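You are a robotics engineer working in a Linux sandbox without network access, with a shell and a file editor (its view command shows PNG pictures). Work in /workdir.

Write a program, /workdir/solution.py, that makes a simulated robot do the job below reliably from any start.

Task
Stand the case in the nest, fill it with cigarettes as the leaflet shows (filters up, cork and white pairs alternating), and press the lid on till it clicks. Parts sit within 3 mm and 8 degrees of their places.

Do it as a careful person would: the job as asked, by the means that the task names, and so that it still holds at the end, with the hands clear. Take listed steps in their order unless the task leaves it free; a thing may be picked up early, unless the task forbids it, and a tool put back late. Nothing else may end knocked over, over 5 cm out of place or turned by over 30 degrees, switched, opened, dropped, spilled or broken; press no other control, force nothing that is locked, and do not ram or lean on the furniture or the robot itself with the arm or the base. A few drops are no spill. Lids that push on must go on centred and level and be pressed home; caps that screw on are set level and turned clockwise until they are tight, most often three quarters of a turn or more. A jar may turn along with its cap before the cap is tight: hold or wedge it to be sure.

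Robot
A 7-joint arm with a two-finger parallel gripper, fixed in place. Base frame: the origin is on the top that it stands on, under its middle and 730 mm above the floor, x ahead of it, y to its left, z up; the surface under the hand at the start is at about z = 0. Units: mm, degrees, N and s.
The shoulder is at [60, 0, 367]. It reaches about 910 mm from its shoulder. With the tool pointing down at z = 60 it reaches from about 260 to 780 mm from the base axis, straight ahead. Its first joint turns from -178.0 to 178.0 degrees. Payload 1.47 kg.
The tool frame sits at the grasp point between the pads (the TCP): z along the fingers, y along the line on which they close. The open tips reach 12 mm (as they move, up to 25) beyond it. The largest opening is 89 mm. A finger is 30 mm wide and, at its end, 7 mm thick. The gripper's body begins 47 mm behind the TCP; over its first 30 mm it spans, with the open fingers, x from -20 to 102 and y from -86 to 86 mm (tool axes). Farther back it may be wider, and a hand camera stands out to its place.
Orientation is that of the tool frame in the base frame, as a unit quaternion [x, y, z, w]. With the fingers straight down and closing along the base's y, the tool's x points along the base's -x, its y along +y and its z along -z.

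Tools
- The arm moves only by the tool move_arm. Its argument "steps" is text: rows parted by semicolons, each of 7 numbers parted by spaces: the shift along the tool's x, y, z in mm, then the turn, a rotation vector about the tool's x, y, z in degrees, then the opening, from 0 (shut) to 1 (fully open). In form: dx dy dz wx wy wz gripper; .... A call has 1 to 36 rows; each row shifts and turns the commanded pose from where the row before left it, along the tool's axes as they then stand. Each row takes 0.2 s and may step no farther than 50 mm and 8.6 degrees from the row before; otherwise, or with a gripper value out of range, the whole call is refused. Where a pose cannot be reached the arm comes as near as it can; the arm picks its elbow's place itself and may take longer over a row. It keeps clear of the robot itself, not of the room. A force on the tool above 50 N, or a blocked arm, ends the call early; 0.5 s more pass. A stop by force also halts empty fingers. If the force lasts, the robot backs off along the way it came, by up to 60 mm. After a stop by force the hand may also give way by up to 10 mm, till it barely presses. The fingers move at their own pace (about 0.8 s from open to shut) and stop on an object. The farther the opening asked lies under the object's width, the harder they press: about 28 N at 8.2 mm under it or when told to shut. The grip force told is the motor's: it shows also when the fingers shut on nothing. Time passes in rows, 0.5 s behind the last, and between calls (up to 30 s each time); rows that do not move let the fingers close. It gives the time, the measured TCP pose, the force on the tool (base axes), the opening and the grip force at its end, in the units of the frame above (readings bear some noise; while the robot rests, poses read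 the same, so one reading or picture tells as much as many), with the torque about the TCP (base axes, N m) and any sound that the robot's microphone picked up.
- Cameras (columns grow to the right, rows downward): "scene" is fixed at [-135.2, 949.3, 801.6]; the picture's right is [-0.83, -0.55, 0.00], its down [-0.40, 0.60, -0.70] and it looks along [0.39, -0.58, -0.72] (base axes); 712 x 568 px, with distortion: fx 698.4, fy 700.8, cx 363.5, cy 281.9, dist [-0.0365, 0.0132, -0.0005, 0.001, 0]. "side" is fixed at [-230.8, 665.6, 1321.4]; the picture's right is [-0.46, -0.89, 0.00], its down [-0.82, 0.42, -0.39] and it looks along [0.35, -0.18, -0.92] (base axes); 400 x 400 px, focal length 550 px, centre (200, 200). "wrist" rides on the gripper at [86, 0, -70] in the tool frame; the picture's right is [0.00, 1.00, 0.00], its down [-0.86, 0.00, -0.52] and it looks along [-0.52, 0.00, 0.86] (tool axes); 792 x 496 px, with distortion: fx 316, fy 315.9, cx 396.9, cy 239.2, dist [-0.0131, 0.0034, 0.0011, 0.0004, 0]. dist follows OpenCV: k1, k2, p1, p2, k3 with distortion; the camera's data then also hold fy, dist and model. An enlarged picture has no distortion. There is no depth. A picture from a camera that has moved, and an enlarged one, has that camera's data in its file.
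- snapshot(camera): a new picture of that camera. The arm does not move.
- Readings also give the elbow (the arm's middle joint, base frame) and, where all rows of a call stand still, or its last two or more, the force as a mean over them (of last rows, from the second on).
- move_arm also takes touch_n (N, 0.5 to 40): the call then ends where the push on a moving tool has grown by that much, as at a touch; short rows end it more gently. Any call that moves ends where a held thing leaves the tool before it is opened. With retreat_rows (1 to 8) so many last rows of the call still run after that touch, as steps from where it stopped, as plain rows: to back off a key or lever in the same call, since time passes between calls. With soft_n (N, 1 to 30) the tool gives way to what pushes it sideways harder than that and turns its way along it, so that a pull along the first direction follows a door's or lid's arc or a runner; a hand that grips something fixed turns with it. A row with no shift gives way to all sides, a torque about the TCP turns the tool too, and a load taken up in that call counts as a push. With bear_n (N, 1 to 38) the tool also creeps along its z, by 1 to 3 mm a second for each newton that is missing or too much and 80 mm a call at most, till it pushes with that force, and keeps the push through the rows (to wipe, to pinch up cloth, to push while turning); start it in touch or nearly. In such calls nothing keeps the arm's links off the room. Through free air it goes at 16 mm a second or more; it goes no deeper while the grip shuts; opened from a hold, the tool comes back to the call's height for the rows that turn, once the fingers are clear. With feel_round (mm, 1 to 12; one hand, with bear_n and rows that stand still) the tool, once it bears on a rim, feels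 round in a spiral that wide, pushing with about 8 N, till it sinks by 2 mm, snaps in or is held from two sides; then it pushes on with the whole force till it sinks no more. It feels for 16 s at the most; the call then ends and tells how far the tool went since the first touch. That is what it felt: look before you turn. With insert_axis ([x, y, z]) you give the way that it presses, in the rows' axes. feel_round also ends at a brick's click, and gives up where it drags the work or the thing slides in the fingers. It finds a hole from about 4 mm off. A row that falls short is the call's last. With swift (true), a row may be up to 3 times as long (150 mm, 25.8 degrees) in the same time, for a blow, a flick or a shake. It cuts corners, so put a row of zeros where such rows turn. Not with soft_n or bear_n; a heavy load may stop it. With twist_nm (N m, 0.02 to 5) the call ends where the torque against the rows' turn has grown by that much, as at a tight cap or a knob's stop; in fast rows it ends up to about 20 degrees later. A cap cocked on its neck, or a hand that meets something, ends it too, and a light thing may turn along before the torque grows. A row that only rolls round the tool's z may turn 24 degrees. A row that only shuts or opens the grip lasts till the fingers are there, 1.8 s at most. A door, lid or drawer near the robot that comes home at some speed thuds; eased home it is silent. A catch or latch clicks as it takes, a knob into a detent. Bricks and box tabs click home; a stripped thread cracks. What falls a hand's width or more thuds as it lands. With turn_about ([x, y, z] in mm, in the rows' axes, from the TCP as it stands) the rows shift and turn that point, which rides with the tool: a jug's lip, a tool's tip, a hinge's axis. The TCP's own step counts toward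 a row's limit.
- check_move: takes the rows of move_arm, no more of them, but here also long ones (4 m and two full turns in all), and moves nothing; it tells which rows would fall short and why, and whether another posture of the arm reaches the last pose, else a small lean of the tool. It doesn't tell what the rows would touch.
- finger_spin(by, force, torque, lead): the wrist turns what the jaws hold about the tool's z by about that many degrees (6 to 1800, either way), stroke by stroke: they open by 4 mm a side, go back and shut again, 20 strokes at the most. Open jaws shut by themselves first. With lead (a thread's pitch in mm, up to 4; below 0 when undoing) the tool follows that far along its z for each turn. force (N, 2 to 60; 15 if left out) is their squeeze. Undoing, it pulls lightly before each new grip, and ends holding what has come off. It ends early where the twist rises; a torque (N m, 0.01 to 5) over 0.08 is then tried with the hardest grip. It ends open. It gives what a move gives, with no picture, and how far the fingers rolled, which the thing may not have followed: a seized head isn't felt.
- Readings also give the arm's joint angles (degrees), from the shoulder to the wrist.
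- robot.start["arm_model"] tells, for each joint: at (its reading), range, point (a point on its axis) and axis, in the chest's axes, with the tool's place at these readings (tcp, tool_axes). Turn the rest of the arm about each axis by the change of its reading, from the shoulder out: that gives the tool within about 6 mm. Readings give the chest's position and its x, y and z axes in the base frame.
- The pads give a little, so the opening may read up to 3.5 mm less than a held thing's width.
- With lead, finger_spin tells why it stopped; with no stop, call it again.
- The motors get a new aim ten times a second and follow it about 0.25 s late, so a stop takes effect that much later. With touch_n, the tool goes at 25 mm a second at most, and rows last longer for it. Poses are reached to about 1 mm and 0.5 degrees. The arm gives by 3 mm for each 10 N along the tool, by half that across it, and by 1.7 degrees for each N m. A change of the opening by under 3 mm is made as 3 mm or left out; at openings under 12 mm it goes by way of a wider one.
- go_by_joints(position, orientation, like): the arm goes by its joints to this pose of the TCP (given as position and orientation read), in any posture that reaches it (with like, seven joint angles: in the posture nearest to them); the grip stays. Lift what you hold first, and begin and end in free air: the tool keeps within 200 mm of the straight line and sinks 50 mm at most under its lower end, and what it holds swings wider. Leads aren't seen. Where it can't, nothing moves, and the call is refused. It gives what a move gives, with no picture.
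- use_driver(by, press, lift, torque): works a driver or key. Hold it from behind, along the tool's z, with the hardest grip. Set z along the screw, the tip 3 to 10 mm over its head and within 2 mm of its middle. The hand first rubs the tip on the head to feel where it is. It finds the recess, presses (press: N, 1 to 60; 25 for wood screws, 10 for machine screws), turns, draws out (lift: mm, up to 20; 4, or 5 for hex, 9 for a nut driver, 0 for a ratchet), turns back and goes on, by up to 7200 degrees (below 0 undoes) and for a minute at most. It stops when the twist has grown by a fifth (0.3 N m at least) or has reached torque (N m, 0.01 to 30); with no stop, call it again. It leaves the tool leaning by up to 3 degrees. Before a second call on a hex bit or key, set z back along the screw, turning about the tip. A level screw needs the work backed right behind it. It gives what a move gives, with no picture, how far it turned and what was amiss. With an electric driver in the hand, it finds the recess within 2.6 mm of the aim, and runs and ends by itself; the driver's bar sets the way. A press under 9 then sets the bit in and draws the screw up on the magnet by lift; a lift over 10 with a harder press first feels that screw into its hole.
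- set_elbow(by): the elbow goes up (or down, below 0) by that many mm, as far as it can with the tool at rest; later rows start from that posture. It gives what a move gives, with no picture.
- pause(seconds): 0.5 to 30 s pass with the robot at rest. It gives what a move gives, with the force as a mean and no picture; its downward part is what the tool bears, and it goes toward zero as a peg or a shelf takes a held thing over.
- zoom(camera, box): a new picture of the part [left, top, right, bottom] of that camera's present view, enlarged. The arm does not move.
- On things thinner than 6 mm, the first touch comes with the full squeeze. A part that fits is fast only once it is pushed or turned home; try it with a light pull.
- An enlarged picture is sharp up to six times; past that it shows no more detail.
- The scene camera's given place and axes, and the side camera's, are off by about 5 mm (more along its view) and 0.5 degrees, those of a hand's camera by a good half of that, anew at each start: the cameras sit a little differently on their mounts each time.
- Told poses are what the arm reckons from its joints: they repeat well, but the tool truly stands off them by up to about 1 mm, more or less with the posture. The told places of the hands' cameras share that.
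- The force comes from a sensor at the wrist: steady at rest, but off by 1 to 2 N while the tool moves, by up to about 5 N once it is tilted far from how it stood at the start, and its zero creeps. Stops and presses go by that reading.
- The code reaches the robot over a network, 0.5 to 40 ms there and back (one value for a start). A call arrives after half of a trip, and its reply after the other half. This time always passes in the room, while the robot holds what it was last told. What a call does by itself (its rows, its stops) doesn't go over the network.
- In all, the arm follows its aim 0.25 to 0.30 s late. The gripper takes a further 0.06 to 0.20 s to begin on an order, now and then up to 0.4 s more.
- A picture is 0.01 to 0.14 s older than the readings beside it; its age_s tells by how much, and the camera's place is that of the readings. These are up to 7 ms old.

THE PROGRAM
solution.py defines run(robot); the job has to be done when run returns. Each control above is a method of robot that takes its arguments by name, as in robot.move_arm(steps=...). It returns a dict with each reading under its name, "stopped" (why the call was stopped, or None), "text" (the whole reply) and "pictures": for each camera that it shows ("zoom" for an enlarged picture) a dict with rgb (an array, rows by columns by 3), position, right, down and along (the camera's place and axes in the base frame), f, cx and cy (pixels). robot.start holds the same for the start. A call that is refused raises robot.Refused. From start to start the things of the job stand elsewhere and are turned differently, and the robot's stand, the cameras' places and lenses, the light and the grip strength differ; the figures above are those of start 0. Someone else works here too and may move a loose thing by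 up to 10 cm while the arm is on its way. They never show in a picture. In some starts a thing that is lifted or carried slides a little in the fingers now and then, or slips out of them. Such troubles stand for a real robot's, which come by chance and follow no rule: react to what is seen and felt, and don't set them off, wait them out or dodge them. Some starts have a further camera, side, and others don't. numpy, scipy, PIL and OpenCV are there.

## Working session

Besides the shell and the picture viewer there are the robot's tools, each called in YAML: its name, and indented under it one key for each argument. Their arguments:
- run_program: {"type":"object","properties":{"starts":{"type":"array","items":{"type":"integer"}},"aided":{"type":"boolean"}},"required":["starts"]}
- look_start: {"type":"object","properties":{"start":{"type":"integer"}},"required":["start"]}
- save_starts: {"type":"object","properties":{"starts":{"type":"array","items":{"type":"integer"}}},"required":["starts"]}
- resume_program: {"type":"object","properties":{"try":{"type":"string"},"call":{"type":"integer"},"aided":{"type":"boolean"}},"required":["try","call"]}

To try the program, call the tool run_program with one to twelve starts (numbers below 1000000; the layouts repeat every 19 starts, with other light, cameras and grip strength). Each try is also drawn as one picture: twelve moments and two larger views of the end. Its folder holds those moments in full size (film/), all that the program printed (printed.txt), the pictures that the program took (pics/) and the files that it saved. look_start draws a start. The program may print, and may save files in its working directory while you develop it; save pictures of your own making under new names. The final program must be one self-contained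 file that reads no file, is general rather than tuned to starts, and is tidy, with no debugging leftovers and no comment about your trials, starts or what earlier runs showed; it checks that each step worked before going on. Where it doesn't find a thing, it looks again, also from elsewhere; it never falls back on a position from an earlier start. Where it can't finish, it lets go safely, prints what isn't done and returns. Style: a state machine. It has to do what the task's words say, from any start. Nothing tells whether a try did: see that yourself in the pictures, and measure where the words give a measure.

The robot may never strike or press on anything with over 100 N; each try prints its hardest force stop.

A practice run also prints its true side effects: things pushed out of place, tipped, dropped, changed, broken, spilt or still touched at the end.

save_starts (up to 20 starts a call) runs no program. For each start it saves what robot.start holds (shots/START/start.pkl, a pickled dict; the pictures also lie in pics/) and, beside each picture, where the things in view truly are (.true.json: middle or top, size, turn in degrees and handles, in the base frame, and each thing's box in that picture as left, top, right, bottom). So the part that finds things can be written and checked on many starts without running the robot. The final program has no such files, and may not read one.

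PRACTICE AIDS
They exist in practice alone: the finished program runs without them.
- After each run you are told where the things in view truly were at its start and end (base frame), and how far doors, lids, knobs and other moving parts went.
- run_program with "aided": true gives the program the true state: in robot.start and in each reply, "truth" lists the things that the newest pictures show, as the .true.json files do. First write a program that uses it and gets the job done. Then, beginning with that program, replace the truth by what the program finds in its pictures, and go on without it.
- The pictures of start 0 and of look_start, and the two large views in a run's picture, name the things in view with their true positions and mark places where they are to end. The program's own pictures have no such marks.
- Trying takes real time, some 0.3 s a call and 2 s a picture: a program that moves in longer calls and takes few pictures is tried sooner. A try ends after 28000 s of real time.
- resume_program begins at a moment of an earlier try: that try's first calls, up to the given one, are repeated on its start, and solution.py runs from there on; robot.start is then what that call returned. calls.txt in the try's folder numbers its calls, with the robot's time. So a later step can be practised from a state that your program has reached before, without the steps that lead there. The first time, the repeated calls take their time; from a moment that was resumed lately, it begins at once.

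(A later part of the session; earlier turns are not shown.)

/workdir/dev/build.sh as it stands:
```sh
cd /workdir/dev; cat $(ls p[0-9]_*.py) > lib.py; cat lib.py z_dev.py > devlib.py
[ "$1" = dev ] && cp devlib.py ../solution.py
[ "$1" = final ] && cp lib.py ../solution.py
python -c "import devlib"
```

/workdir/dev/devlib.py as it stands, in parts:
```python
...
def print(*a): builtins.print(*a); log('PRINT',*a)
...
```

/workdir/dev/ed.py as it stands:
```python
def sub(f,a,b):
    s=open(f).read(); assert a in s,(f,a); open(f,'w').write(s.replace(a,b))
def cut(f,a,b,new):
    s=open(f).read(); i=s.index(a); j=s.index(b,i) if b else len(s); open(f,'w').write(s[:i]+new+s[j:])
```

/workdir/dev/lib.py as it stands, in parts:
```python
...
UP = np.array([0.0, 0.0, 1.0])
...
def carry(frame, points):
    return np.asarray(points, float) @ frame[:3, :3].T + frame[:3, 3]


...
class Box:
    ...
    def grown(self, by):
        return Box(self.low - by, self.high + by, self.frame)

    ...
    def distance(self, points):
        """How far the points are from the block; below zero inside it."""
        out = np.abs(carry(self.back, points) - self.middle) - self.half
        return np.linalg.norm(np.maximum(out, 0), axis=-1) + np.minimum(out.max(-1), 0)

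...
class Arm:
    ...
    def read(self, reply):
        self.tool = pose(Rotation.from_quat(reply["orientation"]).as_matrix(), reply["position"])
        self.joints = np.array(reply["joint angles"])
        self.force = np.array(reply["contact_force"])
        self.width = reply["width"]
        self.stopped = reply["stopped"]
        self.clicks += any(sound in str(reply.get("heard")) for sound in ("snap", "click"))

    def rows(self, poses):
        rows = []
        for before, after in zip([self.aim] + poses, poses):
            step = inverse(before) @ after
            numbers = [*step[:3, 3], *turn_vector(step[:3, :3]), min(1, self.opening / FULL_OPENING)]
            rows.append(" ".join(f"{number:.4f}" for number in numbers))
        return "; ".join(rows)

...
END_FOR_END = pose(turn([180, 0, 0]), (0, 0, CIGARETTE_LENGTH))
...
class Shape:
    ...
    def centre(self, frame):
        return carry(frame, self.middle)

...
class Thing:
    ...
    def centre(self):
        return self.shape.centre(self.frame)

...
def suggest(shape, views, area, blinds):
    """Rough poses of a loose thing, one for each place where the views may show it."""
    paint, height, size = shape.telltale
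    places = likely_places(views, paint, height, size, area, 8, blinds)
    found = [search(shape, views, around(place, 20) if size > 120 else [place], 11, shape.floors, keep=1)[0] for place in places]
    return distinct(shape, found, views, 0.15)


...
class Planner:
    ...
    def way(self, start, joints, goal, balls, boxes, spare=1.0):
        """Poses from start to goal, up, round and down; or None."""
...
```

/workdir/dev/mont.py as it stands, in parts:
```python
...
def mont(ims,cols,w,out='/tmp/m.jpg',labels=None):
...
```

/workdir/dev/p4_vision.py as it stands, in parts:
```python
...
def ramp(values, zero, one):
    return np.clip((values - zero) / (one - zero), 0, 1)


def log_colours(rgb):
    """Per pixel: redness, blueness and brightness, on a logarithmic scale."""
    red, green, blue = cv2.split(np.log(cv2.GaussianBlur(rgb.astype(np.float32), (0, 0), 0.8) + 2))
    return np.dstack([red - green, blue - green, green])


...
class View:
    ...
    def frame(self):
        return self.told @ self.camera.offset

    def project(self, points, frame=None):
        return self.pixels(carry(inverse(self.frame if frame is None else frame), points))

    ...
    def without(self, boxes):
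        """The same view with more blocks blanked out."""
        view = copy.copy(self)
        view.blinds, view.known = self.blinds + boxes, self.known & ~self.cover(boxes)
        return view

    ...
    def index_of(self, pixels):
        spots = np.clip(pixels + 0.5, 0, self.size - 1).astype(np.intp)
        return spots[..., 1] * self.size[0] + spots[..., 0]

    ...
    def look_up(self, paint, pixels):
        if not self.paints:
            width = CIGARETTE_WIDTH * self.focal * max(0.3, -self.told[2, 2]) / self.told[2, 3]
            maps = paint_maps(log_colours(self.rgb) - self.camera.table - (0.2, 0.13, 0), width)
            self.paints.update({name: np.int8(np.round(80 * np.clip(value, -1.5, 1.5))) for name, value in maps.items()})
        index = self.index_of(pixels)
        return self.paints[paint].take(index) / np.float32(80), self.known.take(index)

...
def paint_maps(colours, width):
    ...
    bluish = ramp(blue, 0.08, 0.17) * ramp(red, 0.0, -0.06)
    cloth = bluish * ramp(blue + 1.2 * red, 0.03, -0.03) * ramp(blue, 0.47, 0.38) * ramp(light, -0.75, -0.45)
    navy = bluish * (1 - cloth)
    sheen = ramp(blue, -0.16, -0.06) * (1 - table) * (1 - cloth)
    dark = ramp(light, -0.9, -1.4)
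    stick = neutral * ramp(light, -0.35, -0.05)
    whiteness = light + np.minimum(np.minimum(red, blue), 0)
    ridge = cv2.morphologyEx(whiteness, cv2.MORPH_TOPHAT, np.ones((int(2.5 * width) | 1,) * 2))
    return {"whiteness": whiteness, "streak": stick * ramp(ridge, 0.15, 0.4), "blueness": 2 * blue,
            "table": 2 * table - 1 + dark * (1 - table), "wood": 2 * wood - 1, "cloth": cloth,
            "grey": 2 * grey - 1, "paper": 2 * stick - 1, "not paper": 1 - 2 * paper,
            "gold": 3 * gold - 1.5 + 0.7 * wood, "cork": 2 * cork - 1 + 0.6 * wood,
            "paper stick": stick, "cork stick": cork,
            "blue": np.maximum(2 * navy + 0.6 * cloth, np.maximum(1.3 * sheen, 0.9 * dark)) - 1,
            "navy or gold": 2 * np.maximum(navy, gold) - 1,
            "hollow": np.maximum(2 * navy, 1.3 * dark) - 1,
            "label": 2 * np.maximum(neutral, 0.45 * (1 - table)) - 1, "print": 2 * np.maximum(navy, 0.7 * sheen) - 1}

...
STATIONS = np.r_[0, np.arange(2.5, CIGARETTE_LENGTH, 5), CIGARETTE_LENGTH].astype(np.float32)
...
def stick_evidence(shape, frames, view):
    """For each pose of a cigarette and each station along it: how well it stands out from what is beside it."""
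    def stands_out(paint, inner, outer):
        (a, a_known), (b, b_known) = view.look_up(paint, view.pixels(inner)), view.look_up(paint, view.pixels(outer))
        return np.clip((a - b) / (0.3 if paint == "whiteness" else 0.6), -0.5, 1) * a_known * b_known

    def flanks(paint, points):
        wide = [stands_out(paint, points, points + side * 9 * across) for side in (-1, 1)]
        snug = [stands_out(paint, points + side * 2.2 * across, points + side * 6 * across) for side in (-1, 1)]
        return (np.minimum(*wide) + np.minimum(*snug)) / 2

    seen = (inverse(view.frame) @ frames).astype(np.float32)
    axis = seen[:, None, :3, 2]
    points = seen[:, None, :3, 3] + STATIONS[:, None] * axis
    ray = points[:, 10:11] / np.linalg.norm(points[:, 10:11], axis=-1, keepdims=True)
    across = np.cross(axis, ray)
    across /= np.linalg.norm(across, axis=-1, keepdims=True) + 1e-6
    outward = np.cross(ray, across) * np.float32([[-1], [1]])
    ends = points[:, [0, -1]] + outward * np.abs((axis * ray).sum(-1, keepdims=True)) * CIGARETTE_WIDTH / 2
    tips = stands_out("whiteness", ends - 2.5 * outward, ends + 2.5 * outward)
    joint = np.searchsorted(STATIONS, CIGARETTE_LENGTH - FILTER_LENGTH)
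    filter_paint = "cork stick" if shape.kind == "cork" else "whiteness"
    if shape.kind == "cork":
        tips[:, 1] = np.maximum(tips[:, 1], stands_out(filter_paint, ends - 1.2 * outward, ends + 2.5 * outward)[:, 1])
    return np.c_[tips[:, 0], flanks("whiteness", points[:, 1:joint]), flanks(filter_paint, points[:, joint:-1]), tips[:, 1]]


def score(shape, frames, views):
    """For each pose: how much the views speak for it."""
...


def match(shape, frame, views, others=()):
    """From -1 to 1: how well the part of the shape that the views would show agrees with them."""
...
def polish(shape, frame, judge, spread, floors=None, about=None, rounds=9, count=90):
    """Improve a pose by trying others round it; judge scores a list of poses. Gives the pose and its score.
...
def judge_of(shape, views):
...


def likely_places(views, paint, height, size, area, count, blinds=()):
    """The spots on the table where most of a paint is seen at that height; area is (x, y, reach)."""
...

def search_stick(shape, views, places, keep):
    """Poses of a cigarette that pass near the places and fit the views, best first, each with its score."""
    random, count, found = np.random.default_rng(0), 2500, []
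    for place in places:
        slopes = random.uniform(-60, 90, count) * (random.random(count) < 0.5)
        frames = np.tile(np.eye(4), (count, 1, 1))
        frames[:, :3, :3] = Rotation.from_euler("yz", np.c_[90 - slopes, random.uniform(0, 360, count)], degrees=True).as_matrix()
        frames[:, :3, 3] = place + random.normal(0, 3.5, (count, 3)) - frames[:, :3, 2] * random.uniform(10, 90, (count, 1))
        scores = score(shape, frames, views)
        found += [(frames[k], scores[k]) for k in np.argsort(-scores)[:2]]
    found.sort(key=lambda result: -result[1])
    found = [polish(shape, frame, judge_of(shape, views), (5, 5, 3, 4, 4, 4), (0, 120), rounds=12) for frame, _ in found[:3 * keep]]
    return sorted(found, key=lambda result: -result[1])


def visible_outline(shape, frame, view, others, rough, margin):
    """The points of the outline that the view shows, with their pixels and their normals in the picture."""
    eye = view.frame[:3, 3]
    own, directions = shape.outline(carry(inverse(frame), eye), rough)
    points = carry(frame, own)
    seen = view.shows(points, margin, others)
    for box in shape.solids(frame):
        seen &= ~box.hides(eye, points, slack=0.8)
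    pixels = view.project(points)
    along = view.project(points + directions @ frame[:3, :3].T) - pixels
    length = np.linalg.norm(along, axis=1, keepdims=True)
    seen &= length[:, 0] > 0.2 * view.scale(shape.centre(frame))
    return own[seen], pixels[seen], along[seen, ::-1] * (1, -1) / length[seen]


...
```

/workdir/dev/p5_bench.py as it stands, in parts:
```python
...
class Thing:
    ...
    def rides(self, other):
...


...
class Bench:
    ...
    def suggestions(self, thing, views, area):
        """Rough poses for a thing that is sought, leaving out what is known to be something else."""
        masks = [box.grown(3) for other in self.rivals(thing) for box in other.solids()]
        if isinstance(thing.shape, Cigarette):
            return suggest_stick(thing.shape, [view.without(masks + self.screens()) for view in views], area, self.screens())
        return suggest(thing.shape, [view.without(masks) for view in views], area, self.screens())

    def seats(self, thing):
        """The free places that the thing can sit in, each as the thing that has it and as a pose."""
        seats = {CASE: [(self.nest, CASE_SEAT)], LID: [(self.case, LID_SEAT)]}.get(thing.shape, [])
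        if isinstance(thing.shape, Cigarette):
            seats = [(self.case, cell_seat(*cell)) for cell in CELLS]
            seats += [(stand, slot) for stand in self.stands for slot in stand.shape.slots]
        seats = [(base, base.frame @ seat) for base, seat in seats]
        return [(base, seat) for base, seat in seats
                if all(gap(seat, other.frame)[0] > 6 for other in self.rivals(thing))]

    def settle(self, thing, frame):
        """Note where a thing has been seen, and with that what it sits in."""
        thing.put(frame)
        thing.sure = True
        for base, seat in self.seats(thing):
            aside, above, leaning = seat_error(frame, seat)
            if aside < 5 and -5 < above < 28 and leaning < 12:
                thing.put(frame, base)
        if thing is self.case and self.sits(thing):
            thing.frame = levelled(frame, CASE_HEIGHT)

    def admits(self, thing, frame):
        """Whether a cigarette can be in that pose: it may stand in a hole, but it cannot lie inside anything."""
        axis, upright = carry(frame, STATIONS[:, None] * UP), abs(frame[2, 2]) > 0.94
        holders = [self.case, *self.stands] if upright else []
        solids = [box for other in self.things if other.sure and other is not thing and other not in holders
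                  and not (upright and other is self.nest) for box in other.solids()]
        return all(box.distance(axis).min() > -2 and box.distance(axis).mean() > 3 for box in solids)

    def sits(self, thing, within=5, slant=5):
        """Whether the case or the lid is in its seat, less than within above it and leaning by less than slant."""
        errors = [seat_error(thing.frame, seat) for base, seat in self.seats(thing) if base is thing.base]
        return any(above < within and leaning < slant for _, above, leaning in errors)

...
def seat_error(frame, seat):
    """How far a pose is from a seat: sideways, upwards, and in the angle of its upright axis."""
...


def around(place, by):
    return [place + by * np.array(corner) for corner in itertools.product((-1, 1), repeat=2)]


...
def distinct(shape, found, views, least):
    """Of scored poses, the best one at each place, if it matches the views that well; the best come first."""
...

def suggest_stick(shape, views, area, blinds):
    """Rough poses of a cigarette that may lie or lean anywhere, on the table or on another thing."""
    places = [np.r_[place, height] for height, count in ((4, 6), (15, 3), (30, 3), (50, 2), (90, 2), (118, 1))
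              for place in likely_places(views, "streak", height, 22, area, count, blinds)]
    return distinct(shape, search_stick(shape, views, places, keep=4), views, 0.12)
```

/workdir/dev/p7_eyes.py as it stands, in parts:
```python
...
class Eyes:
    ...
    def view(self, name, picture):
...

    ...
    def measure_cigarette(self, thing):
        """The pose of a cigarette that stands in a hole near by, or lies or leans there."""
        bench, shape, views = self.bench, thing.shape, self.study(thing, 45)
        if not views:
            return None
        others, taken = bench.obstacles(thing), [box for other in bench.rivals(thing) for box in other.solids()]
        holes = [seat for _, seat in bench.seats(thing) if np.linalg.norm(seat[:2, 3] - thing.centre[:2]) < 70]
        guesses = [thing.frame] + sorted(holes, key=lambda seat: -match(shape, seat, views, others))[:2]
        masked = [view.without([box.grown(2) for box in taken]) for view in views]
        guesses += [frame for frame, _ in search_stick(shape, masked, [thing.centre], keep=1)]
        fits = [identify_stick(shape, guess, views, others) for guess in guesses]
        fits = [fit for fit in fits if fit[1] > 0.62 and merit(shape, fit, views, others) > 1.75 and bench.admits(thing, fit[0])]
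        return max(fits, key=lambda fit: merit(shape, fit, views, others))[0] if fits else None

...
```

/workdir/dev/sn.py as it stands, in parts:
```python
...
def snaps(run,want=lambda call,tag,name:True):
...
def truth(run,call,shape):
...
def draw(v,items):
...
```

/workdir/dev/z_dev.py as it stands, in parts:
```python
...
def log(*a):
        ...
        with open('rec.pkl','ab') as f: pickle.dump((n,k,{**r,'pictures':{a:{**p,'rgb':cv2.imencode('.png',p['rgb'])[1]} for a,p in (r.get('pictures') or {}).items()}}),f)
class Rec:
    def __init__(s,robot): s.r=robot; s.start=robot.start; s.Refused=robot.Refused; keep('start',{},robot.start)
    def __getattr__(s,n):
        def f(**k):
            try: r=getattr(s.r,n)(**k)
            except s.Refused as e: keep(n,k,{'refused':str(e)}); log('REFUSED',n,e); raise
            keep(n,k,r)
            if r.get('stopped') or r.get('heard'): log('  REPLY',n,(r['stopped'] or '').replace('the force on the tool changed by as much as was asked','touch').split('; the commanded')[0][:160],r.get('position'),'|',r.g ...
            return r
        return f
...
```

```bash
cd /workdir/dev; cat sn.py; cat ed.py; cat rp.py; grep -n "suggest\|PRINT" ../runs/020_start41/log.txt | head -30; ls ../runs/020_start41
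```

```text
"""load saved fits: snaps(run) -> list of (call, tag, args), truth(run,call)"""
import pickle,functools,cv2,numpy as np
from rp import folder,records
import lib
from lib import *
np.set_printoptions(linewidth=200,precision=1,suppress=True)
SH={s.name:s for s in (CASE,LID,NEST,*STANDS.values(),*CIGARETTES.values())}
@functools.lru_cache(2)
def recs(run): return records(run,decode=False)
def unpack(x,run,cams):
    if isinstance(x,list): return [unpack(y,run,cams) for y in x]
    if isinstance(x,tuple) and x and isinstance(x[0],str):
        if x[0]=='box': return Box(*x[1:])
        if x[0]=='shape': return SH[x[1]]
        p=dict(list(recs(run)[x[1]][2]['pictures'].values())[0]); p['rgb']=cv2.imdecode(p['rgb'],1)
        c=cams.setdefault(x[2],Camera()); c.offset,c.table=x[3],x[4]
        v=View(p,c,unpack(x[5],run,cams)); v.index,v.name=x[1],x[2]; return v
    return x
def snaps(run,want=lambda call,tag,name:True):
    with open(folder(run)+'/snaps.pkl','rb') as f:
        while True:
            try: call,tag,a=pickle.load(f)
            except EOFError: return
            if want(call,tag,a[0][1]): yield call,tag,unpack(a,run,{})
def truth(run,call,shape):
    key={'case':'cigarette case','lid':'case lid','nest':'packing nest'}.get(shape.name,shape.name.replace(' stand',' tip stand').replace(' cig','-tipped cig'))
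    for _,_,r in recs(run)[call::-1]:
        T=r.get('truth')
        if T is not None:
            c=[t for t in (T['things'] if isinstance(T,dict) else T) if t['name']==key and 'centre' in t]
            if c: return c
    return []
def err(run,call,shape,f):
    c=truth(run,call,shape)
    if not c: return np.full(3,np.nan),np.nan
    t=min(c,key=lambda t:np.linalg.norm(shape.centre(f)-t['centre'])); return shape.centre(f)-t['centre'],t['tilt']
def draw(v,items):
    im=v.rgb.copy(); im[~v.known]=im[~v.known]//2+np.uint8([40,0,40])
    for sh,fr in items:
        own,_=sh.outline(carry(inverse(fr),v.frame[:3,3]),False); P=carry(fr,own); ok=np.ones(len(P),bool)
        for b in sh.solids(fr): ok&=~b.hides(v.frame[:3,3],P,.8)
        for p in v.project(P[ok]):
            if abs(p).max()<3000: cv2.circle(im,tuple(int(c*16) for c in p),24,(255,0,0),-1,16,4)
    return im
def sub(f,a,b):
    s=open(f).read(); assert a in s,(f,a); open(f,'w').write(s.replace(a,b))
def cut(f,a,b,new):
    s=open(f).read(); i=s.index(a); j=s.index(b,i) if b else len(s); open(f,'w').write(s[:i]+new+s[j:])
"""replay a recorded try offline: python rp.py RUN [upto]"""
import sys,glob,pickle,cv2,numpy as np
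def folder(n): return sorted(glob.glob(f'/workdir/runs/{n}*'))[-1]
def records(n,upto=10**6,decode=True):
    R=[]
    with open(folder(n)+'/rec.pkl','rb') as f:
        while len(R)<=upto:
            try: r=pickle.load(f)
            except EOFError: break
            R+=r if isinstance(r,list) else [r]
    for _,_,r in R:
        if decode:
            for p in r['pictures'].values(): p['rgb']=cv2.imdecode(p['rgb'],1)
    return R
class End(BaseException): pass
class Fake:
    Refused=RuntimeError
    def __init__(s,R,upto): s.R=R; s.k=0; s.start=R[0][2]; s.upto=upto
    def __getattr__(s,n):
        def f(**k):
            if s.k+1>=min(len(s.R),s.upto+1): raise End
            s.k+=1
            if s.R[s.k][0]!=n: print('DIVERGED at',s.k,n,s.R[s.k][0]); raise End
            if 'refused' in s.R[s.k][2]: raise s.Refused(s.R[s.k][2]['refused'])
            return s.R[s.k][2]
        return f
def replay(n,upto=10**6):
    import devlib
    devlib.CTX['replay']=1; devlib.REC.clear(); devlib.LOG.clear()
    try: devlib.run(Fake(records(n,upto),upto))
    except End: pass
    return devlib.CTX['job']
if __name__=='__main__':
    from mont import mont
    R=records(sys.argv[1]); idx=eval(sys.argv[2]); idx=[i for i in idx if i<len(R) and R[i][2]['pictures']]
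    mont([list(R[i][2]['pictures'].values())[0]['rgb'] for i in idx],int(sys.argv[3]),int(sys.argv[4]),labels=idx)
1:[16] suggest nest [222. 372.  18.] [208. 351.  18.] [-312.  945.   18.] 5.0s err [-2.6  0.8  0. ] tilt 0
2:[16] suggest case [310. 722.  49.] [378. 610.  36.] [182. 875.  48.] 6.7s err [ 1.9 -1.8  2.3] tilt 0
3:[16] suggest lid [384. 609.  28.] 5.8s err [ 0.6 -3.   3.3] tilt 105
69:[135] PRINT fetch: the fingers missed the cork cigarette
76:[149] suggest cork cigarette [226. 461.  24.] [227. 490.  16.] 2.0s err [ 0.6 -1.3  1.7] tilt 68
110:[195] PRINT fetch: the cork cigarette is not where it was seen
117:[209] suggest cork cigarette [229. 320.  46.] [239. 365.  34.] [200. 321.  46.] [247. 369.  71.] 2.3s err [ 13.9 -74.5 -22.5] tilt 0
134:[235] suggest cork cigarette [219. 434.  10.] [240. 355.  41.] [235. 336.  21.] [230. 391.  20.] 11.5s err [ -8.   36.8 -58.4] tilt 0
150:[247] PRINT fill: the cork cigarette is not to be found
157:[261] suggest cork cigarette [229. 320.  46.] [218. 348. 112.] [230. 303.   5.] [204. 317.  40.] 2.0s err [ 14.  -74.7 -22.5] tilt 0
174:[287] suggest cork cigarette [241. 356.  41.] [155. 820.  46.] [263. 916.  30.] 11.1s err [ 13.9 -40.5 -27.2] tilt 0
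187:[298] PRINT fill: the cork cigarette is not to be found
194:[312] suggest cork cigarette [242. 362.  47.] [236. 335.  25.] 1.9s err [ 15.3 -34.9 -20.6] tilt 0
205:[333] suggest cork cigarette [245. 352.  50.] [150. 809.  35.] [235. 377.  35.] [226. 390.  13.] 10.9s err [ 17.7 -45.3 -17.5] tilt 0
224:[345] PRINT fetch: the cork cigarette cannot be taken
231:[359] suggest cork cigarette [230. 320.  45.] [203. 328.  57.] [142. 298.  51.] [271. 353.   7.] 2.0s err [ 14.8 -75.3 -22.7] tilt 0
247:[386] suggest cork cigarette [247. 354.  58.] [231. 353.  11.] [231. 389.  24.] [ 64. 845.   4.] 11.0s err [ 20.2 -43.3 -10.3] tilt 0
258:[390] PRINT fetch: the cork cigarette cannot be taken
269:[395] PRINT fetch: the cork cigarette cannot be taken
275:[405] suggest cork cigarette [242. 362.  48.] [231. 391.  25.] [233. 338.  12.] [258. 416. 102.] 1.7s err [ 15.4 -34.9 -19.7] tilt 0
286:[409] PRINT fetch: the cork cigarette cannot be taken
292:[419] suggest cork cigarette [247. 372.  64.] [243. 350.  49.] [236. 353.  24.] [223. 332.  37.] 1.7s err [ 19.8 -25.4  -3.7] tilt 0
305:[429] PRINT fetch: the cork cigarette is not where it was seen
306:[431] PRINT Not done: 8 of the cells have no cigarette of their kind; the lid has not clicked home
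calls.txt
film
film.png
log.txt
pics
printed.txt
rec.pkl
snaps.pkl
solution.py
```

```bash
cd /workdir/dev; cat > t_sug.py <<'E'
import sys
from sn import *
from mont import mont
run,want=sys.argv[1],int(sys.argv[2])
for call,tag,a in snaps(run,lambda c,t,n:t=='suggest' and c==want):
    shape,views,area,rivals,screens,res=a
    masks=[b.grown(3) for b in rivals]
    vs=[v.without(masks+screens) for v in views]
    ims=[draw(v,[]) for v in vs]
    ims+=[np.dstack([np.uint8(np.clip(v.look_up('streak',np.zeros((1,2)))[0]*0+v.paints['streak'].astype(int)*3,0,255))]*3) for v in vs]
    mont(ims,len(vs),640)
E
python t_sug.py 020_start41 209; cat mont.py
```

```text
import sys,pickle,cv2,numpy as np
def mont(ims,cols,w,out='/tmp/m.jpg',labels=None):
    h=int(w*max(i.shape[0]/i.shape[1] for i in ims)); h=min(h,int(w*0.8)); o=[]
    for k,i in enumerate(ims):
        s=min(w/i.shape[1],h/i.shape[0]); r=cv2.resize(i,None,fx=s,fy=s,interpolation=cv2.INTER_AREA if s<1 else cv2.INTER_CUBIC)
        c=np.zeros((h,w,3),np.uint8); c[:r.shape[0],:r.shape[1]]=r[:h,:w]
        if labels: cv2.putText(c,str(labels[k]),(3,16),0,.55,(255,255,0),2)
        o.append(c)
    while len(o)%cols: o.append(o[0]*0)
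    cv2.imwrite(out,np.vstack([np.hstack(o[i:i+cols]) for i in range(0,len(o),cols)])[:,:,::-1],[1,90])
if __name__=='__main__':
    d=pickle.load(open(sys.argv[1],'rb')); idx=eval(sys.argv[2]) if sys.argv[2]!='all' else range(len(d))
    mont([d[i]['pic']['rgb'] for i in idx],int(sys.argv[3]),int(sys.argv[4]),labels=[f"{i} {d[i]['tag']}" for i in idx])
```

View /tmp/m.jpg

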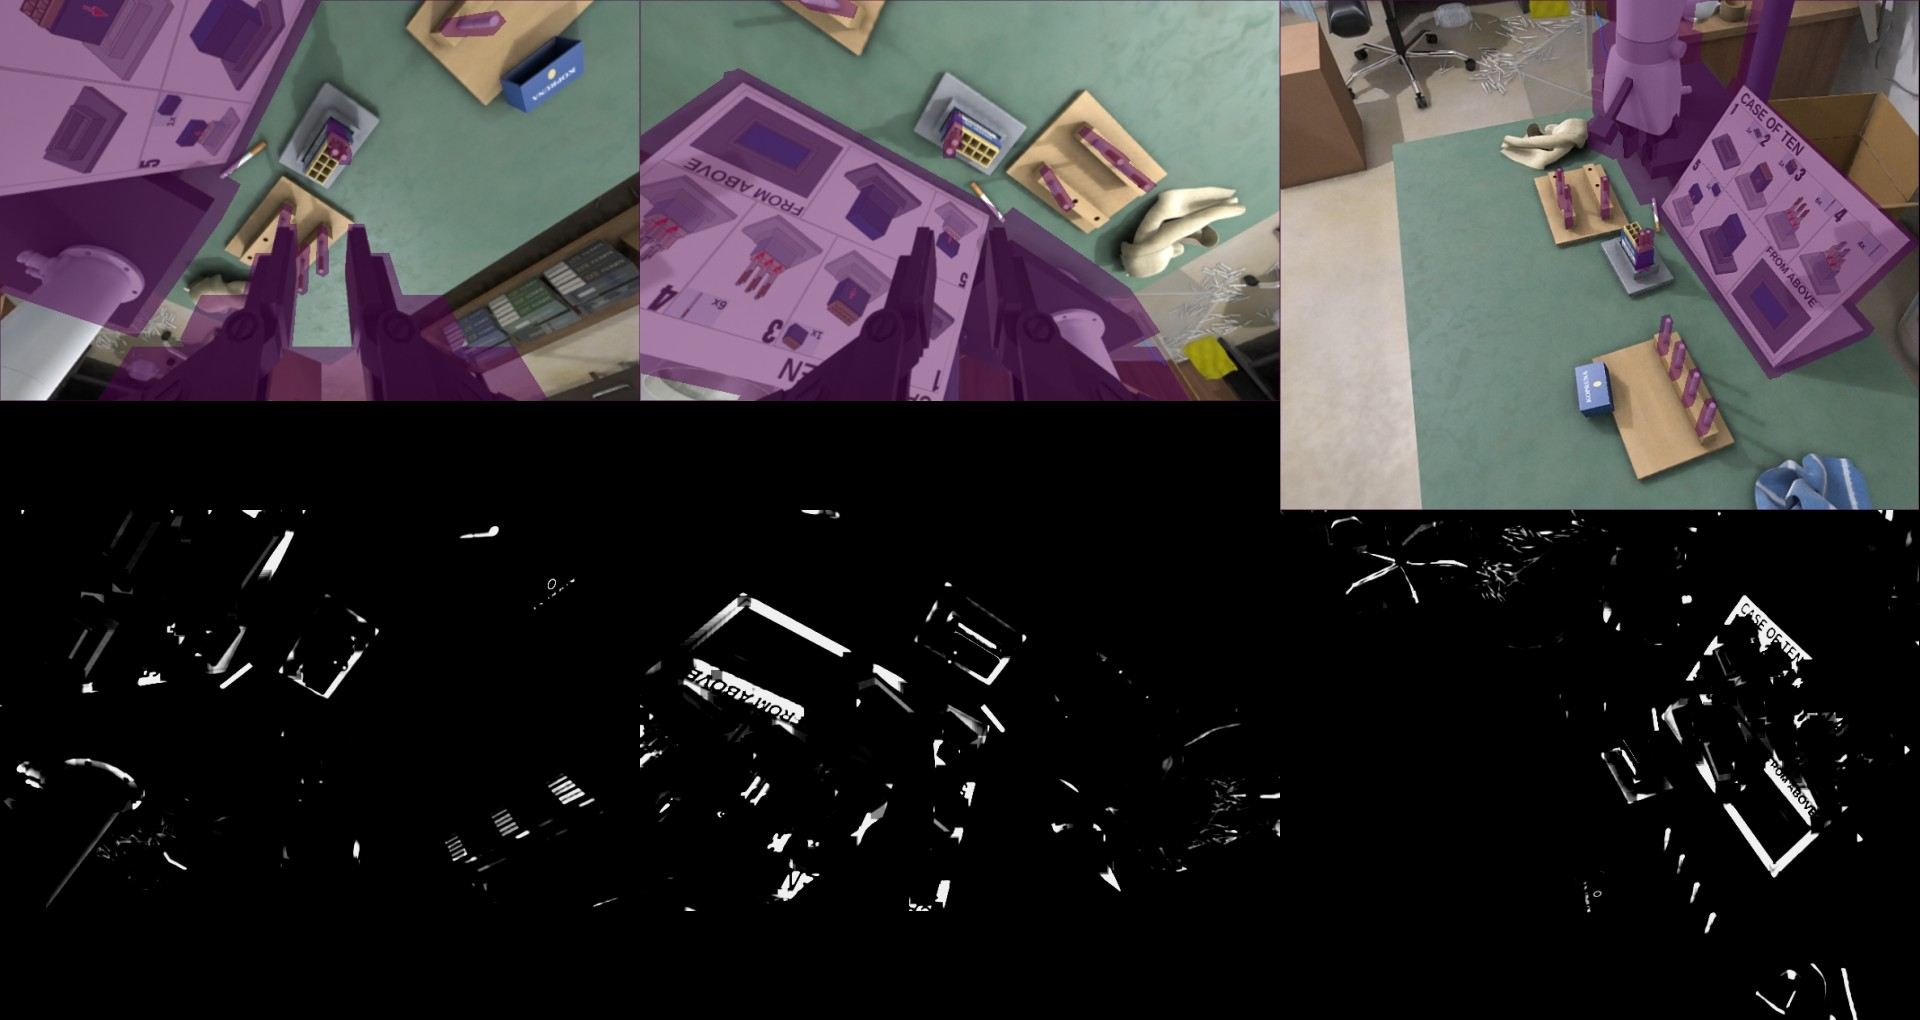

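```bash
cd /workdir/dev; cat > t_sug2.py <<'E'
import sys
from sn import *
for run in sys.argv[1:]:
  for call,tag,a in snaps(run,lambda c,t,n:t=='suggest' and 'cig' in n):
    shape,views,area,rivals,screens,res=a
    masks=[b.grown(3) for b in rivals]
    vs=[v.without(masks+screens) for v in views]
    places = [np.r_[place, height] for height, count in ((4, 6), (15, 3), (30, 3), (50, 2), (90, 2), (118, 1))
              for place in likely_places(vs, "streak", height, 22, area, count, screens)]
    T=[t for t in truth(run,call,shape) if t['tilt']>20]
    print(call,len(views),[t['centre'] for t in T],'places',[p.round().astype(int).tolist() for p in places[:6]])
    for t in T:
        f=search_stick(shape,vs,[np.array(t['centre'])],2)[0]
        print('   true',shape.centre(f[0]),f'{f[1]:.1f} m{match(shape,f[0],vs):.2f}', '| got',[(shape.centre(r).round().astype(int).tolist(),round(float(score(shape,r[None],vs)[0]),1),round(float(match(shape,r,vs)),2)) for r in res[:3]])
    if call>270: break
E
python t_sug2.py 020_start41 016_start33 2>&1 | cut -c1-260; for r in ../runs/01[5-9]* ../runs/020*; do n=$(grep -c "suggest.*cig" $r/log.txt 2>/dev/null); [ "$n" != 0 ] && echo $r $n; done
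```

```text
149 3 [[225.0, 462.0, 22.0]] places [[220, 491, 4], [220, 461, 4], [225, 476, 4], [235, 496, 4], [230, 351, 4], [225, 446, 4]]
   true [226.9 463.8  23. ] 22.7 m0.81 | got [([226, 461, 24], 23.8, 0.85), ([227, 490, 16], 19.8, 0.8)]
209 3 [[140.0, 260.0, 4.0]] places [[222, 310, 4], [192, 305, 4], [137, 265, 4], [227, 355, 4], [267, 310, 4], [237, 305, 4]]
   true [123.9 232.5   7.3] 5.8 m0.51 | got [([229, 320, 46], 12.7, 0.45), ([239, 365, 34], 12.2, 0.49), ([200, 321, 46], 12.1, 0.5)]
235 7 [[140.0, 260.0, 4.0]] places [[139, 266, 4], [229, 356, 4], [214, 971, 4], [134, 816, 4], [234, 426, 4], [224, 381, 4]]
   true [133.8 231.1   8.3] 5.9 m0.35 | got [([219, 434, 10], 9.5, 0.44), ([240, 355, 41], 8.1, 0.49), ([235, 336, 21], 7.0, 0.34)]
261 3 [[140.0, 260.0, 4.0]] places [[137, 264, 4], [227, 309, 4], [192, 309, 4], [232, 294, 4], [267, 309, 4], [152, 269, 4]]
   true [132.6 229.7   6.8] 6.2 m0.37 | got [([229, 320, 46], 15.6, 0.56), ([218, 348, 112], 12.5, 0.44), ([230, 303, 5], 10.8, 0.43)]
287 7 [[140.0, 260.0, 4.0]] places [[244, 876, 4], [139, 266, 4], [249, 891, 4], [134, 816, 4], [154, 881, 4], [229, 381, 4]]
   true [132.1 231.3   5.8] 4.7 m0.37 | got [([241, 356, 41], 8.1, 0.36), ([155, 820, 46], 7.0, 0.66), ([263, 916, 30], 2.6, 0.34)]
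110 3 [[383.0, 491.0, 4.0]] places [[391, 496, 4], [301, 336, 4], [371, 496, 4], [356, 491, 4], [341, 496, 4], [316, 331, 4]]
   true [381.  493.8   9.3] 24.1 m0.86 | got [([380, 494, 9], 24.3, 0.87), ([355, 495, 11], 18.0, 0.64)]
../runs/016_start33 1
../runs/017_start26
../runs/018_start26
../runs/019_start26
../runs/020_start41 11
```

```bash
cd /workdir/dev; cat > t_sug3.py <<'E'
import sys
from sn import *
from mont import mont
run='020_start41'
for call,tag,a in snaps(run,lambda c,t,n:t=='suggest' and c==209):
    shape,views,area,rivals,screens,res=a
    T=[t for t in truth(run,call,shape) if t['tilt']>20][0]; print(T)
    vs=views
    f=search_stick(shape,vs,[np.array(T['centre'])],2)[0]
    print(shape.centre(f[0]),f[1],f[0][:3,2])
    for v in vs: print(stick_evidence(shape,f[0][None],v)[0])
    ims=[]
    for v in vs:
        p=v.project(np.array(T['centre'])).astype(int); im=draw(v,[(shape,f[0])])
        ims.append(v.rgb[p[1]-50:p[1]+50,p[0]-50:p[0]+50]); 
        ims.append(np.dstack([np.uint8(v.paints['cork stick'].astype(int)*3)]*3)[p[1]-50:p[1]+50,p[0]-50:p[0]+50])
        ims.append(im[p[1]-50:p[1]+50,p[0]-50:p[0]+50])
    mont(ims,3,300)
E
python t_sug3.py
```

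```text
{'name': 'cork-tipped cigarette', 'centre': [140.0, 260.0, 4.0], 'size': [8.0, 8.0, 100.0], 'yaw': -15.0, 'tilt': 90, 'foot_top_z': [-1.0, 9.0]}
[139.8 257.5   6.6] 20.968749885757763 [0.3 1.  0.1]
[1.  1.  1.  1.  1.  1.  1.  1.  1.  1.  1.  1.  1.  1.  1.  0.  0.  0.1 0.  0.2 0.2 0.7]
[1.  0.5 1.  1.  1.  1.  1.  1.  1.  1.  1.  1.  1.  1.  1.  0.  0.  0.2 0.2 0.3 0.3 0.5]
[1.  1.  1.  1.  1.  1.  1.  1.  1.  1.  1.  1.  1.  1.  1.  0.  0.  0.  0.  0.  0.  0.7]
```

View /tmp/m.jpg

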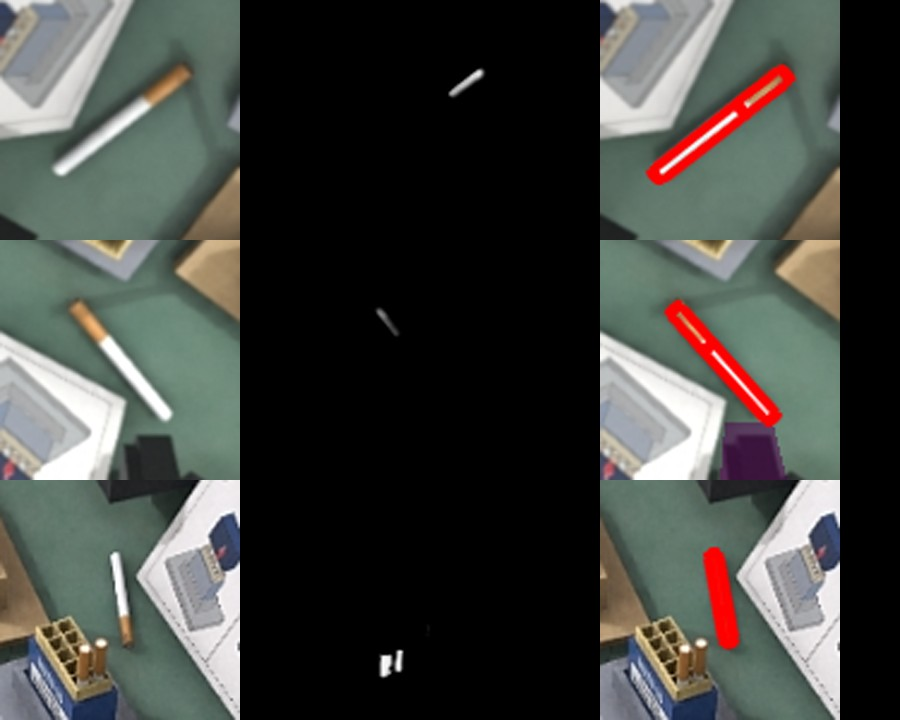

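```bash
cd /workdir/dev; cat > /tmp/t.py <<'E'
import sys; sys.path.insert(0,'/workdir/dev')
from sn import *
# redness of cork filters versus their surroundings
for run in ('020_start41','020_start38','020_start39','020_start42','020_start44','016_start33'):
  out={}
  for call,tag,a in snaps(run,lambda c,t,n:(t in('racked','held(2)','incell')) and 'cork' in n):
    shape,frame,views,doubt,hunt,others,about,(f,q)=a
    for v in views:
        c=log_colours(v.rgb)-v.camera.table-(0.2,0.13,0)
        P=carry(f,UP*np.arange(72,82,2.)[:,None]); ac=np.cross(f[:3,2],v.frame[:3,3]-P[0]); ac/=np.linalg.norm(ac)
        g=lambda P:c.reshape(-1,3)[v.index_of(v.project(P))][:,0].mean()
        out.setdefault((tag,v.name),[]).append((g(P),g(P+9*ac),g(P-9*ac)))
  print(run,{k:(np.median(np.array(x),0)*100).round().astype(int).tolist() for k,x in out.items()})
for call,tag,a in snaps('020_start41',lambda c,t,n:t=='suggest' and c==209):
    shape,views,*_=a
    f=search_stick(shape,views,[np.array([140,260,4.])],2)[0][0]
    for v in views:
        c=log_colours(v.rgb)-v.camera.table-(0.2,0.13,0)
        print((c.reshape(-1,3)[v.index_of(v.project(carry(f,UP*np.arange(55,99,5.)[:,None])))][:,:2].T*100).round().astype(int).tolist())
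E
python /tmp/t.py
```

```text
020_start41 {('racked', 'wrist'): [39, -7, 15], ('held(2)', 'wrist'): [0, -3, -3], ('held(2)', 'scene'): [-1, -21, -21], ('incell', 'wrist'): [24, -8, 16]}
020_start38 {('racked', 'wrist'): [38, 18, 16], ('held(2)', 'wrist'): [39, 1, 0], ('held(2)', 'scene'): [-2, -6, -4], ('incell', 'wrist'): [38, 15, 4]}
020_start39 {('racked', 'wrist'): [39, 16, 16], ('held(2)', 'wrist'): [41, 3, 0], ('held(2)', 'scene'): [-1, 9, 0], ('incell', 'wrist'): [38, 9, 10]}
020_start42 {('racked', 'wrist'): [38, 18, 16], ('held(2)', 'wrist'): [37, -1, -1], ('held(2)', 'scene'): [13, -11, -11], ('incell', 'wrist'): [37, 9, -3]}
020_start44 {('racked', 'wrist'): [38, 16, 15], ('held(2)', 'wrist'): [37, -1, -1], ('held(2)', 'scene'): [6, -7, -2], ('incell', 'wrist'): [39, 5, 15]}
016_start33 {('racked', 'wrist'): [40, 16, 16], ('held(2)', 'wrist'): [39, 1, -1], ('held(2)', 'scene'): [13, -12, -5], ('incell', 'wrist'): [39, 18, -9]}
[[0, 0, -1, 0, 15, 28, 27, 29, 31], [-3, -3, -3, -4, -24, -40, -40, -43, -46]]
[[1, 1, 1, 1, 16, 29, 30, 31, 29], [-2, -3, -2, -4, -24, -45, -46, -48, -47]]
[[-1, 0, 0, 2, 19, 27, 27, 27, 28], [-3, -3, -4, -8, -28, -42, -42, -40, -42]]
```

```bash
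cd /workdir/dev; cat > /tmp/e.py <<'E'
import sys; sys.path.insert(0,'/workdir/dev')
from ed import *
sub('p4_vision.py','''    return {"whiteness": whiteness, "streak": stick * ramp(ridge, 0.15, 0.4), "blueness": 2 * blue,
''','''    return {"whiteness": whiteness, "redness": 2 * np.maximum(red, 0.12), "blueness": 2 * blue,
            "streak": stick * ramp(ridge, 0.15, 0.4),
''')
sub('p4_vision.py','(a - b) / (0.3 if paint == "whiteness" else 0.6)','(a - b) / 0.3')
sub('p4_vision.py','filter_paint = "cork stick" if shape.kind == "cork" else "whiteness"','filter_paint = "redness" if shape.kind == "cork" else "whiteness"')
cut('p4_vision.py','def search_stick(','def visible_outline','''def search_stick(shape, views, place):
    """The pose of a cigarette that passes near the place and fits the views best, with its score."""
    random, count = np.random.default_rng(0), 2500
    slopes = random.uniform(-60, 90, count) * (random.random(count) < 0.5)
    frames = np.tile(np.eye(4), (count, 1, 1))
    frames[:, :3, :3] = Rotation.from_euler("yz", np.c_[90 - slopes, random.uniform(0, 360, count)], degrees=True).as_matrix()
    frames[:, :3, 3] = place + random.normal(0, 3.5, (count, 3)) - frames[:, :3, 2] * random.uniform(10, 90, (count, 1))
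    judge = judge_of(shape, views)
    found = [polish(shape, frame, judge, (5, 5, 3, 4, 4, 4), (0, 120), rounds=12) for frame in frames[np.argsort(-judge(frames))[:2]]]
    return max(found, key=lambda result: result[1])


''')
cut('p5_bench.py','        if isinstance(thing.shape, Cigarette):\n            return suggest_stick','    def seats(','''        if not isinstance(thing.shape, Cigarette):
            return suggest(thing.shape, [view.without(masks) for view in views], area, self.screens())
        views = [view.without(masks + self.leaflet.solids()[:1]) for view in views]
        found = [fit for fit in stick_candidates(thing.shape, views, area, self.screens()) if self.admits(thing, fit[0])]
        return distinct(thing.shape, found, views, 0.3)

''')
cut('p5_bench.py','    def admits(','    def sits(','''    def admits(self, thing, frame):
        """Whether a cigarette can be in that pose: it may stand in a hole, but it cannot lie inside anything else."""
        holders = [base for base, seat in self.seats(thing)
                   if any(enters(frame @ end, seat) for end in (np.eye(4), END_FOR_END))]
        solids = [box for other in self.things if other.sure and other is not thing and other not in holders
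                  and not any(holder.rides(other) for holder in holders) for box in other.solids()]
        axis = carry(frame, STATIONS[:, None] * UP)
        return all(box.distance(axis).min() > -3 and box.distance(axis).mean() > 3 for box in solids)

''')
sub('p5_bench.py','''            aside, above, leaning = seat_error(frame, seat)
            if aside < 5 and -5 < above < 28 and leaning < 12:
''','''            if enters(frame, seat):
''')
sub('p5_bench.py','''def around(place''','''def enters(frame, seat):
    """Whether a thing in that pose is in the seat, be it only part of the way."""
    aside, above, leaning = seat_error(frame, seat)
    return aside < 5 and -5 < above < 28 and leaning < 12


def around(place''')
cut('p5_bench.py','def suggest_stick',None,'''def stick_candidates(shape, views, area, blinds):
    """Scored poses of a cigarette that may lie or lean anywhere, on the table or on another thing."""
    return [search_stick(shape, views, np.r_[place, height])
            for height, count in ((4, 8), (15, 4), (30, 3), (50, 2), (90, 2), (118, 1))
            for place in likely_places(views, "streak", height, 22, area, count, blinds)]
''')
sub('p7_eyes.py','''        guesses += [frame for frame, _ in search_stick(shape, masked, [thing.centre], keep=1)]
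''','''        guesses.append(search_stick(shape, masked, thing.centre)[0])
''')
E
python /tmp/e.py; sh build.sh
cat > t_sug2.py <<'E'
import sys,time
from sn import *
for run in sys.argv[1:]:
  S=list(snaps(run,lambda c,t,n:(t in('suggest','idstick')) and 'cig' in n))
  for k,(call,tag,a) in enumerate(S):
    if tag!='suggest': continue
    shape,views,area,rivals,screens,res=a
    others=[s[2][3] for s in S[k:] if s[1]=='idstick'][:1]
    if not others: continue
    masks=[b.grown(3) for b in rivals]; t0=time.time()
    vs=[v.without(masks+[screens[2].grown(-12)]) for v in views]
    def adm(f):
        axis=carry(f,STATIONS[:,None]*UP); return all(b.distance(axis).min()>-3 and b.distance(axis).mean()>3 for b in others[0][2:])
    C=stick_candidates(shape,vs,area,screens)
    res=distinct(shape,[c for c in C if adm(c[0])],vs,0.3)
    print(call,len(views),[t['centre'] for t in truth(run,call,shape) if t['tilt']>20],f'{time.time()-t0:.0f}s',[(shape.centre(r).round().astype(int).tolist(),round(float(score(shape,r[None],vs)[0]),1),round(float(match(shape,r,vs)),2)) for r in res[:4]])
E
python t_sug2.py 020_start41 016_start33 2>&1 | cut -c1-260
```

```text
149 3 [[225.0, 462.0, 22.0]] 3s [([226, 461, 24], 25.9, 0.92), ([227, 490, 16], 19.6, 0.78), ([238, 477, 57], 16.0, 0.57), ([261, 494, 100], 9.9, 0.36)]
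209 3 [[140.0, 260.0, 4.0]] 3s [([139, 257, 6], 25.7, 0.92), ([131, 227, 9], 18.5, 0.66), ([156, 277, 45], 13.0, 0.46), ([148, 249, 44], 13.0, 0.46)]
235 7 [[140.0, 260.0, 4.0]] 13s [([139, 257, 6], 24.6, 0.91), ([153, 268, 40], 10.5, 0.38), ([-48, -20, 108], 6.2, 0.51), ([159, 818, 42], 4.9, 0.61)]
261 3 [[140.0, 260.0, 4.0]] 3s [([139, 258, 6], 24.5, 0.88), ([157, 291, 46], 17.2, 0.62), ([148, 261, 41], 15.0, 0.53), ([230, 320, 45], 14.0, 0.5)]
287 7 [[140.0, 260.0, 4.0]] 13s [([139, 258, 4], 19.8, 0.88), ([155, 820, 46], 7.0, 0.65), ([171, 860, 6], 6.5, 0.7), ([223, 863, 5], 5.0, 0.54)]
312 3 [[140.0, 260.0, 4.0]] 3s [([139, 257, 6], 25.8, 0.92), ([140, 261, 49], 13.9, 0.5), ([175, 318, 109], 8.6, 0.31)]
333 7 [[140.0, 260.0, 4.0]] 14s [([139, 258, 6], 21.5, 0.89), ([-24, 14, 133], 5.4, 0.45), ([185, 839, 4], 4.4, 0.42), ([64, 843, 4], 4.3, 0.36)]
359 3 [[140.0, 260.0, 4.0]] 3s [([138, 259, 7], 25.5, 0.91), ([131, 228, 10], 18.3, 0.74), ([148, 261, 43], 15.6, 0.56), ([162, 295, 60], 15.4, 0.55)]
386 7 [[140.0, 260.0, 4.0]] 13s [([139, 257, 6], 20.2, 0.88), ([74, 874, 4], 6.3, 0.78), ([-25, 12, 130], 5.7, 0.48), ([172, 860, 6], 5.0, 0.72)]
405 3 [[140.0, 260.0, 4.0]] 3s [([139, 258, 6], 26.3, 0.94), ([144, 261, 35], 14.2, 0.51), ([155, 293, 89], 9.0, 0.32)]
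419 3 [[140.0, 260.0, 4.0]] 3s [([139, 257, 6], 23.8, 0.93), ([132, 228, 8], 17.6, 0.74), ([153, 287, 48], 14.3, 0.51), ([172, 323, 82], 10.5, 0.37)]
110 3 [[383.0, 491.0, 4.0]] 3s [([383, 494, 8], 26.8, 0.96), ([365, 494, 33], 15.5, 0.55), ([278, 358, 16], 12.0, 0.43), ([311, 434, 53], 10.9, 0.39)]
```

```bash
cd /workdir/dev; cat > /tmp/e.py <<'E'
import sys; sys.path.insert(0,'/workdir/dev')
from ed import *
sub('z_dev.py','''        def f(**k):
            try: r=getattr(s.r,n)(**k)
''','''        def f(**k):
            drop=n=='move_arm' and sabotage(k)
            try:
                r=getattr(s.r,n)(**k)
                if drop: r={**r,'stopped':'DELIBERATE DROP'}
''')
sub('z_dev.py','class Rec:','''DROPS={}   # name -> (chance per carry, most)
def sabotage(k):
    job=CTX.get('job'); held=job and job.arm.holding and job.bench.held
    if not held or set(k)!={'steps'}: return False
    name=held.shape.name.split()[-1]; p,most=DROPS.get(name,(0,0)); rows=k['steps'].split('; ')
    rnd=CTX.setdefault('rnd',np.random.default_rng(int(job.robot.start['pictures']['scene']['rgb'].sum())))
    if len(rows)<4 or CTX.get(name,0)>=most or rnd.random()>p/2: return False
    CTX[name]=CTX.get(name,0)+1; g=float(rows[0].split()[-1]); r=int(rnd.integers(2,len(rows)+1))
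    k['steps']='; '.join(rows[:min(r,28)]+[f'0 0 0 0 0 0 {min(1,g+0.2):.3f}']*5+[f'0 0 0 0 0 0 {g:.3f}']*3)
    return True
class Rec:''')
E
python /tmp/e.py; sh build.sh dev; cat > st.py <<'E'
"""short status of runs: python st.py 021"""
import sys,glob,re
for d in sorted(glob.glob(f'/workdir/runs/{sys.argv[1]}*'),key=lambda d:int(d.split('start')[-1].split('_')[0])):
    try: L=open(d+'/log.txt').read().split('\n')
    except Exception: print(d,'no log'); continue
    print('==',d.split('/')[-1])
    for l in L:
        if any(w in l for w in ('PRINT','Traceback','Error','REFUSED','DELIB','left the','thud','NONE')): print('  ',l[:150])
E
```

```text
(no output)
```

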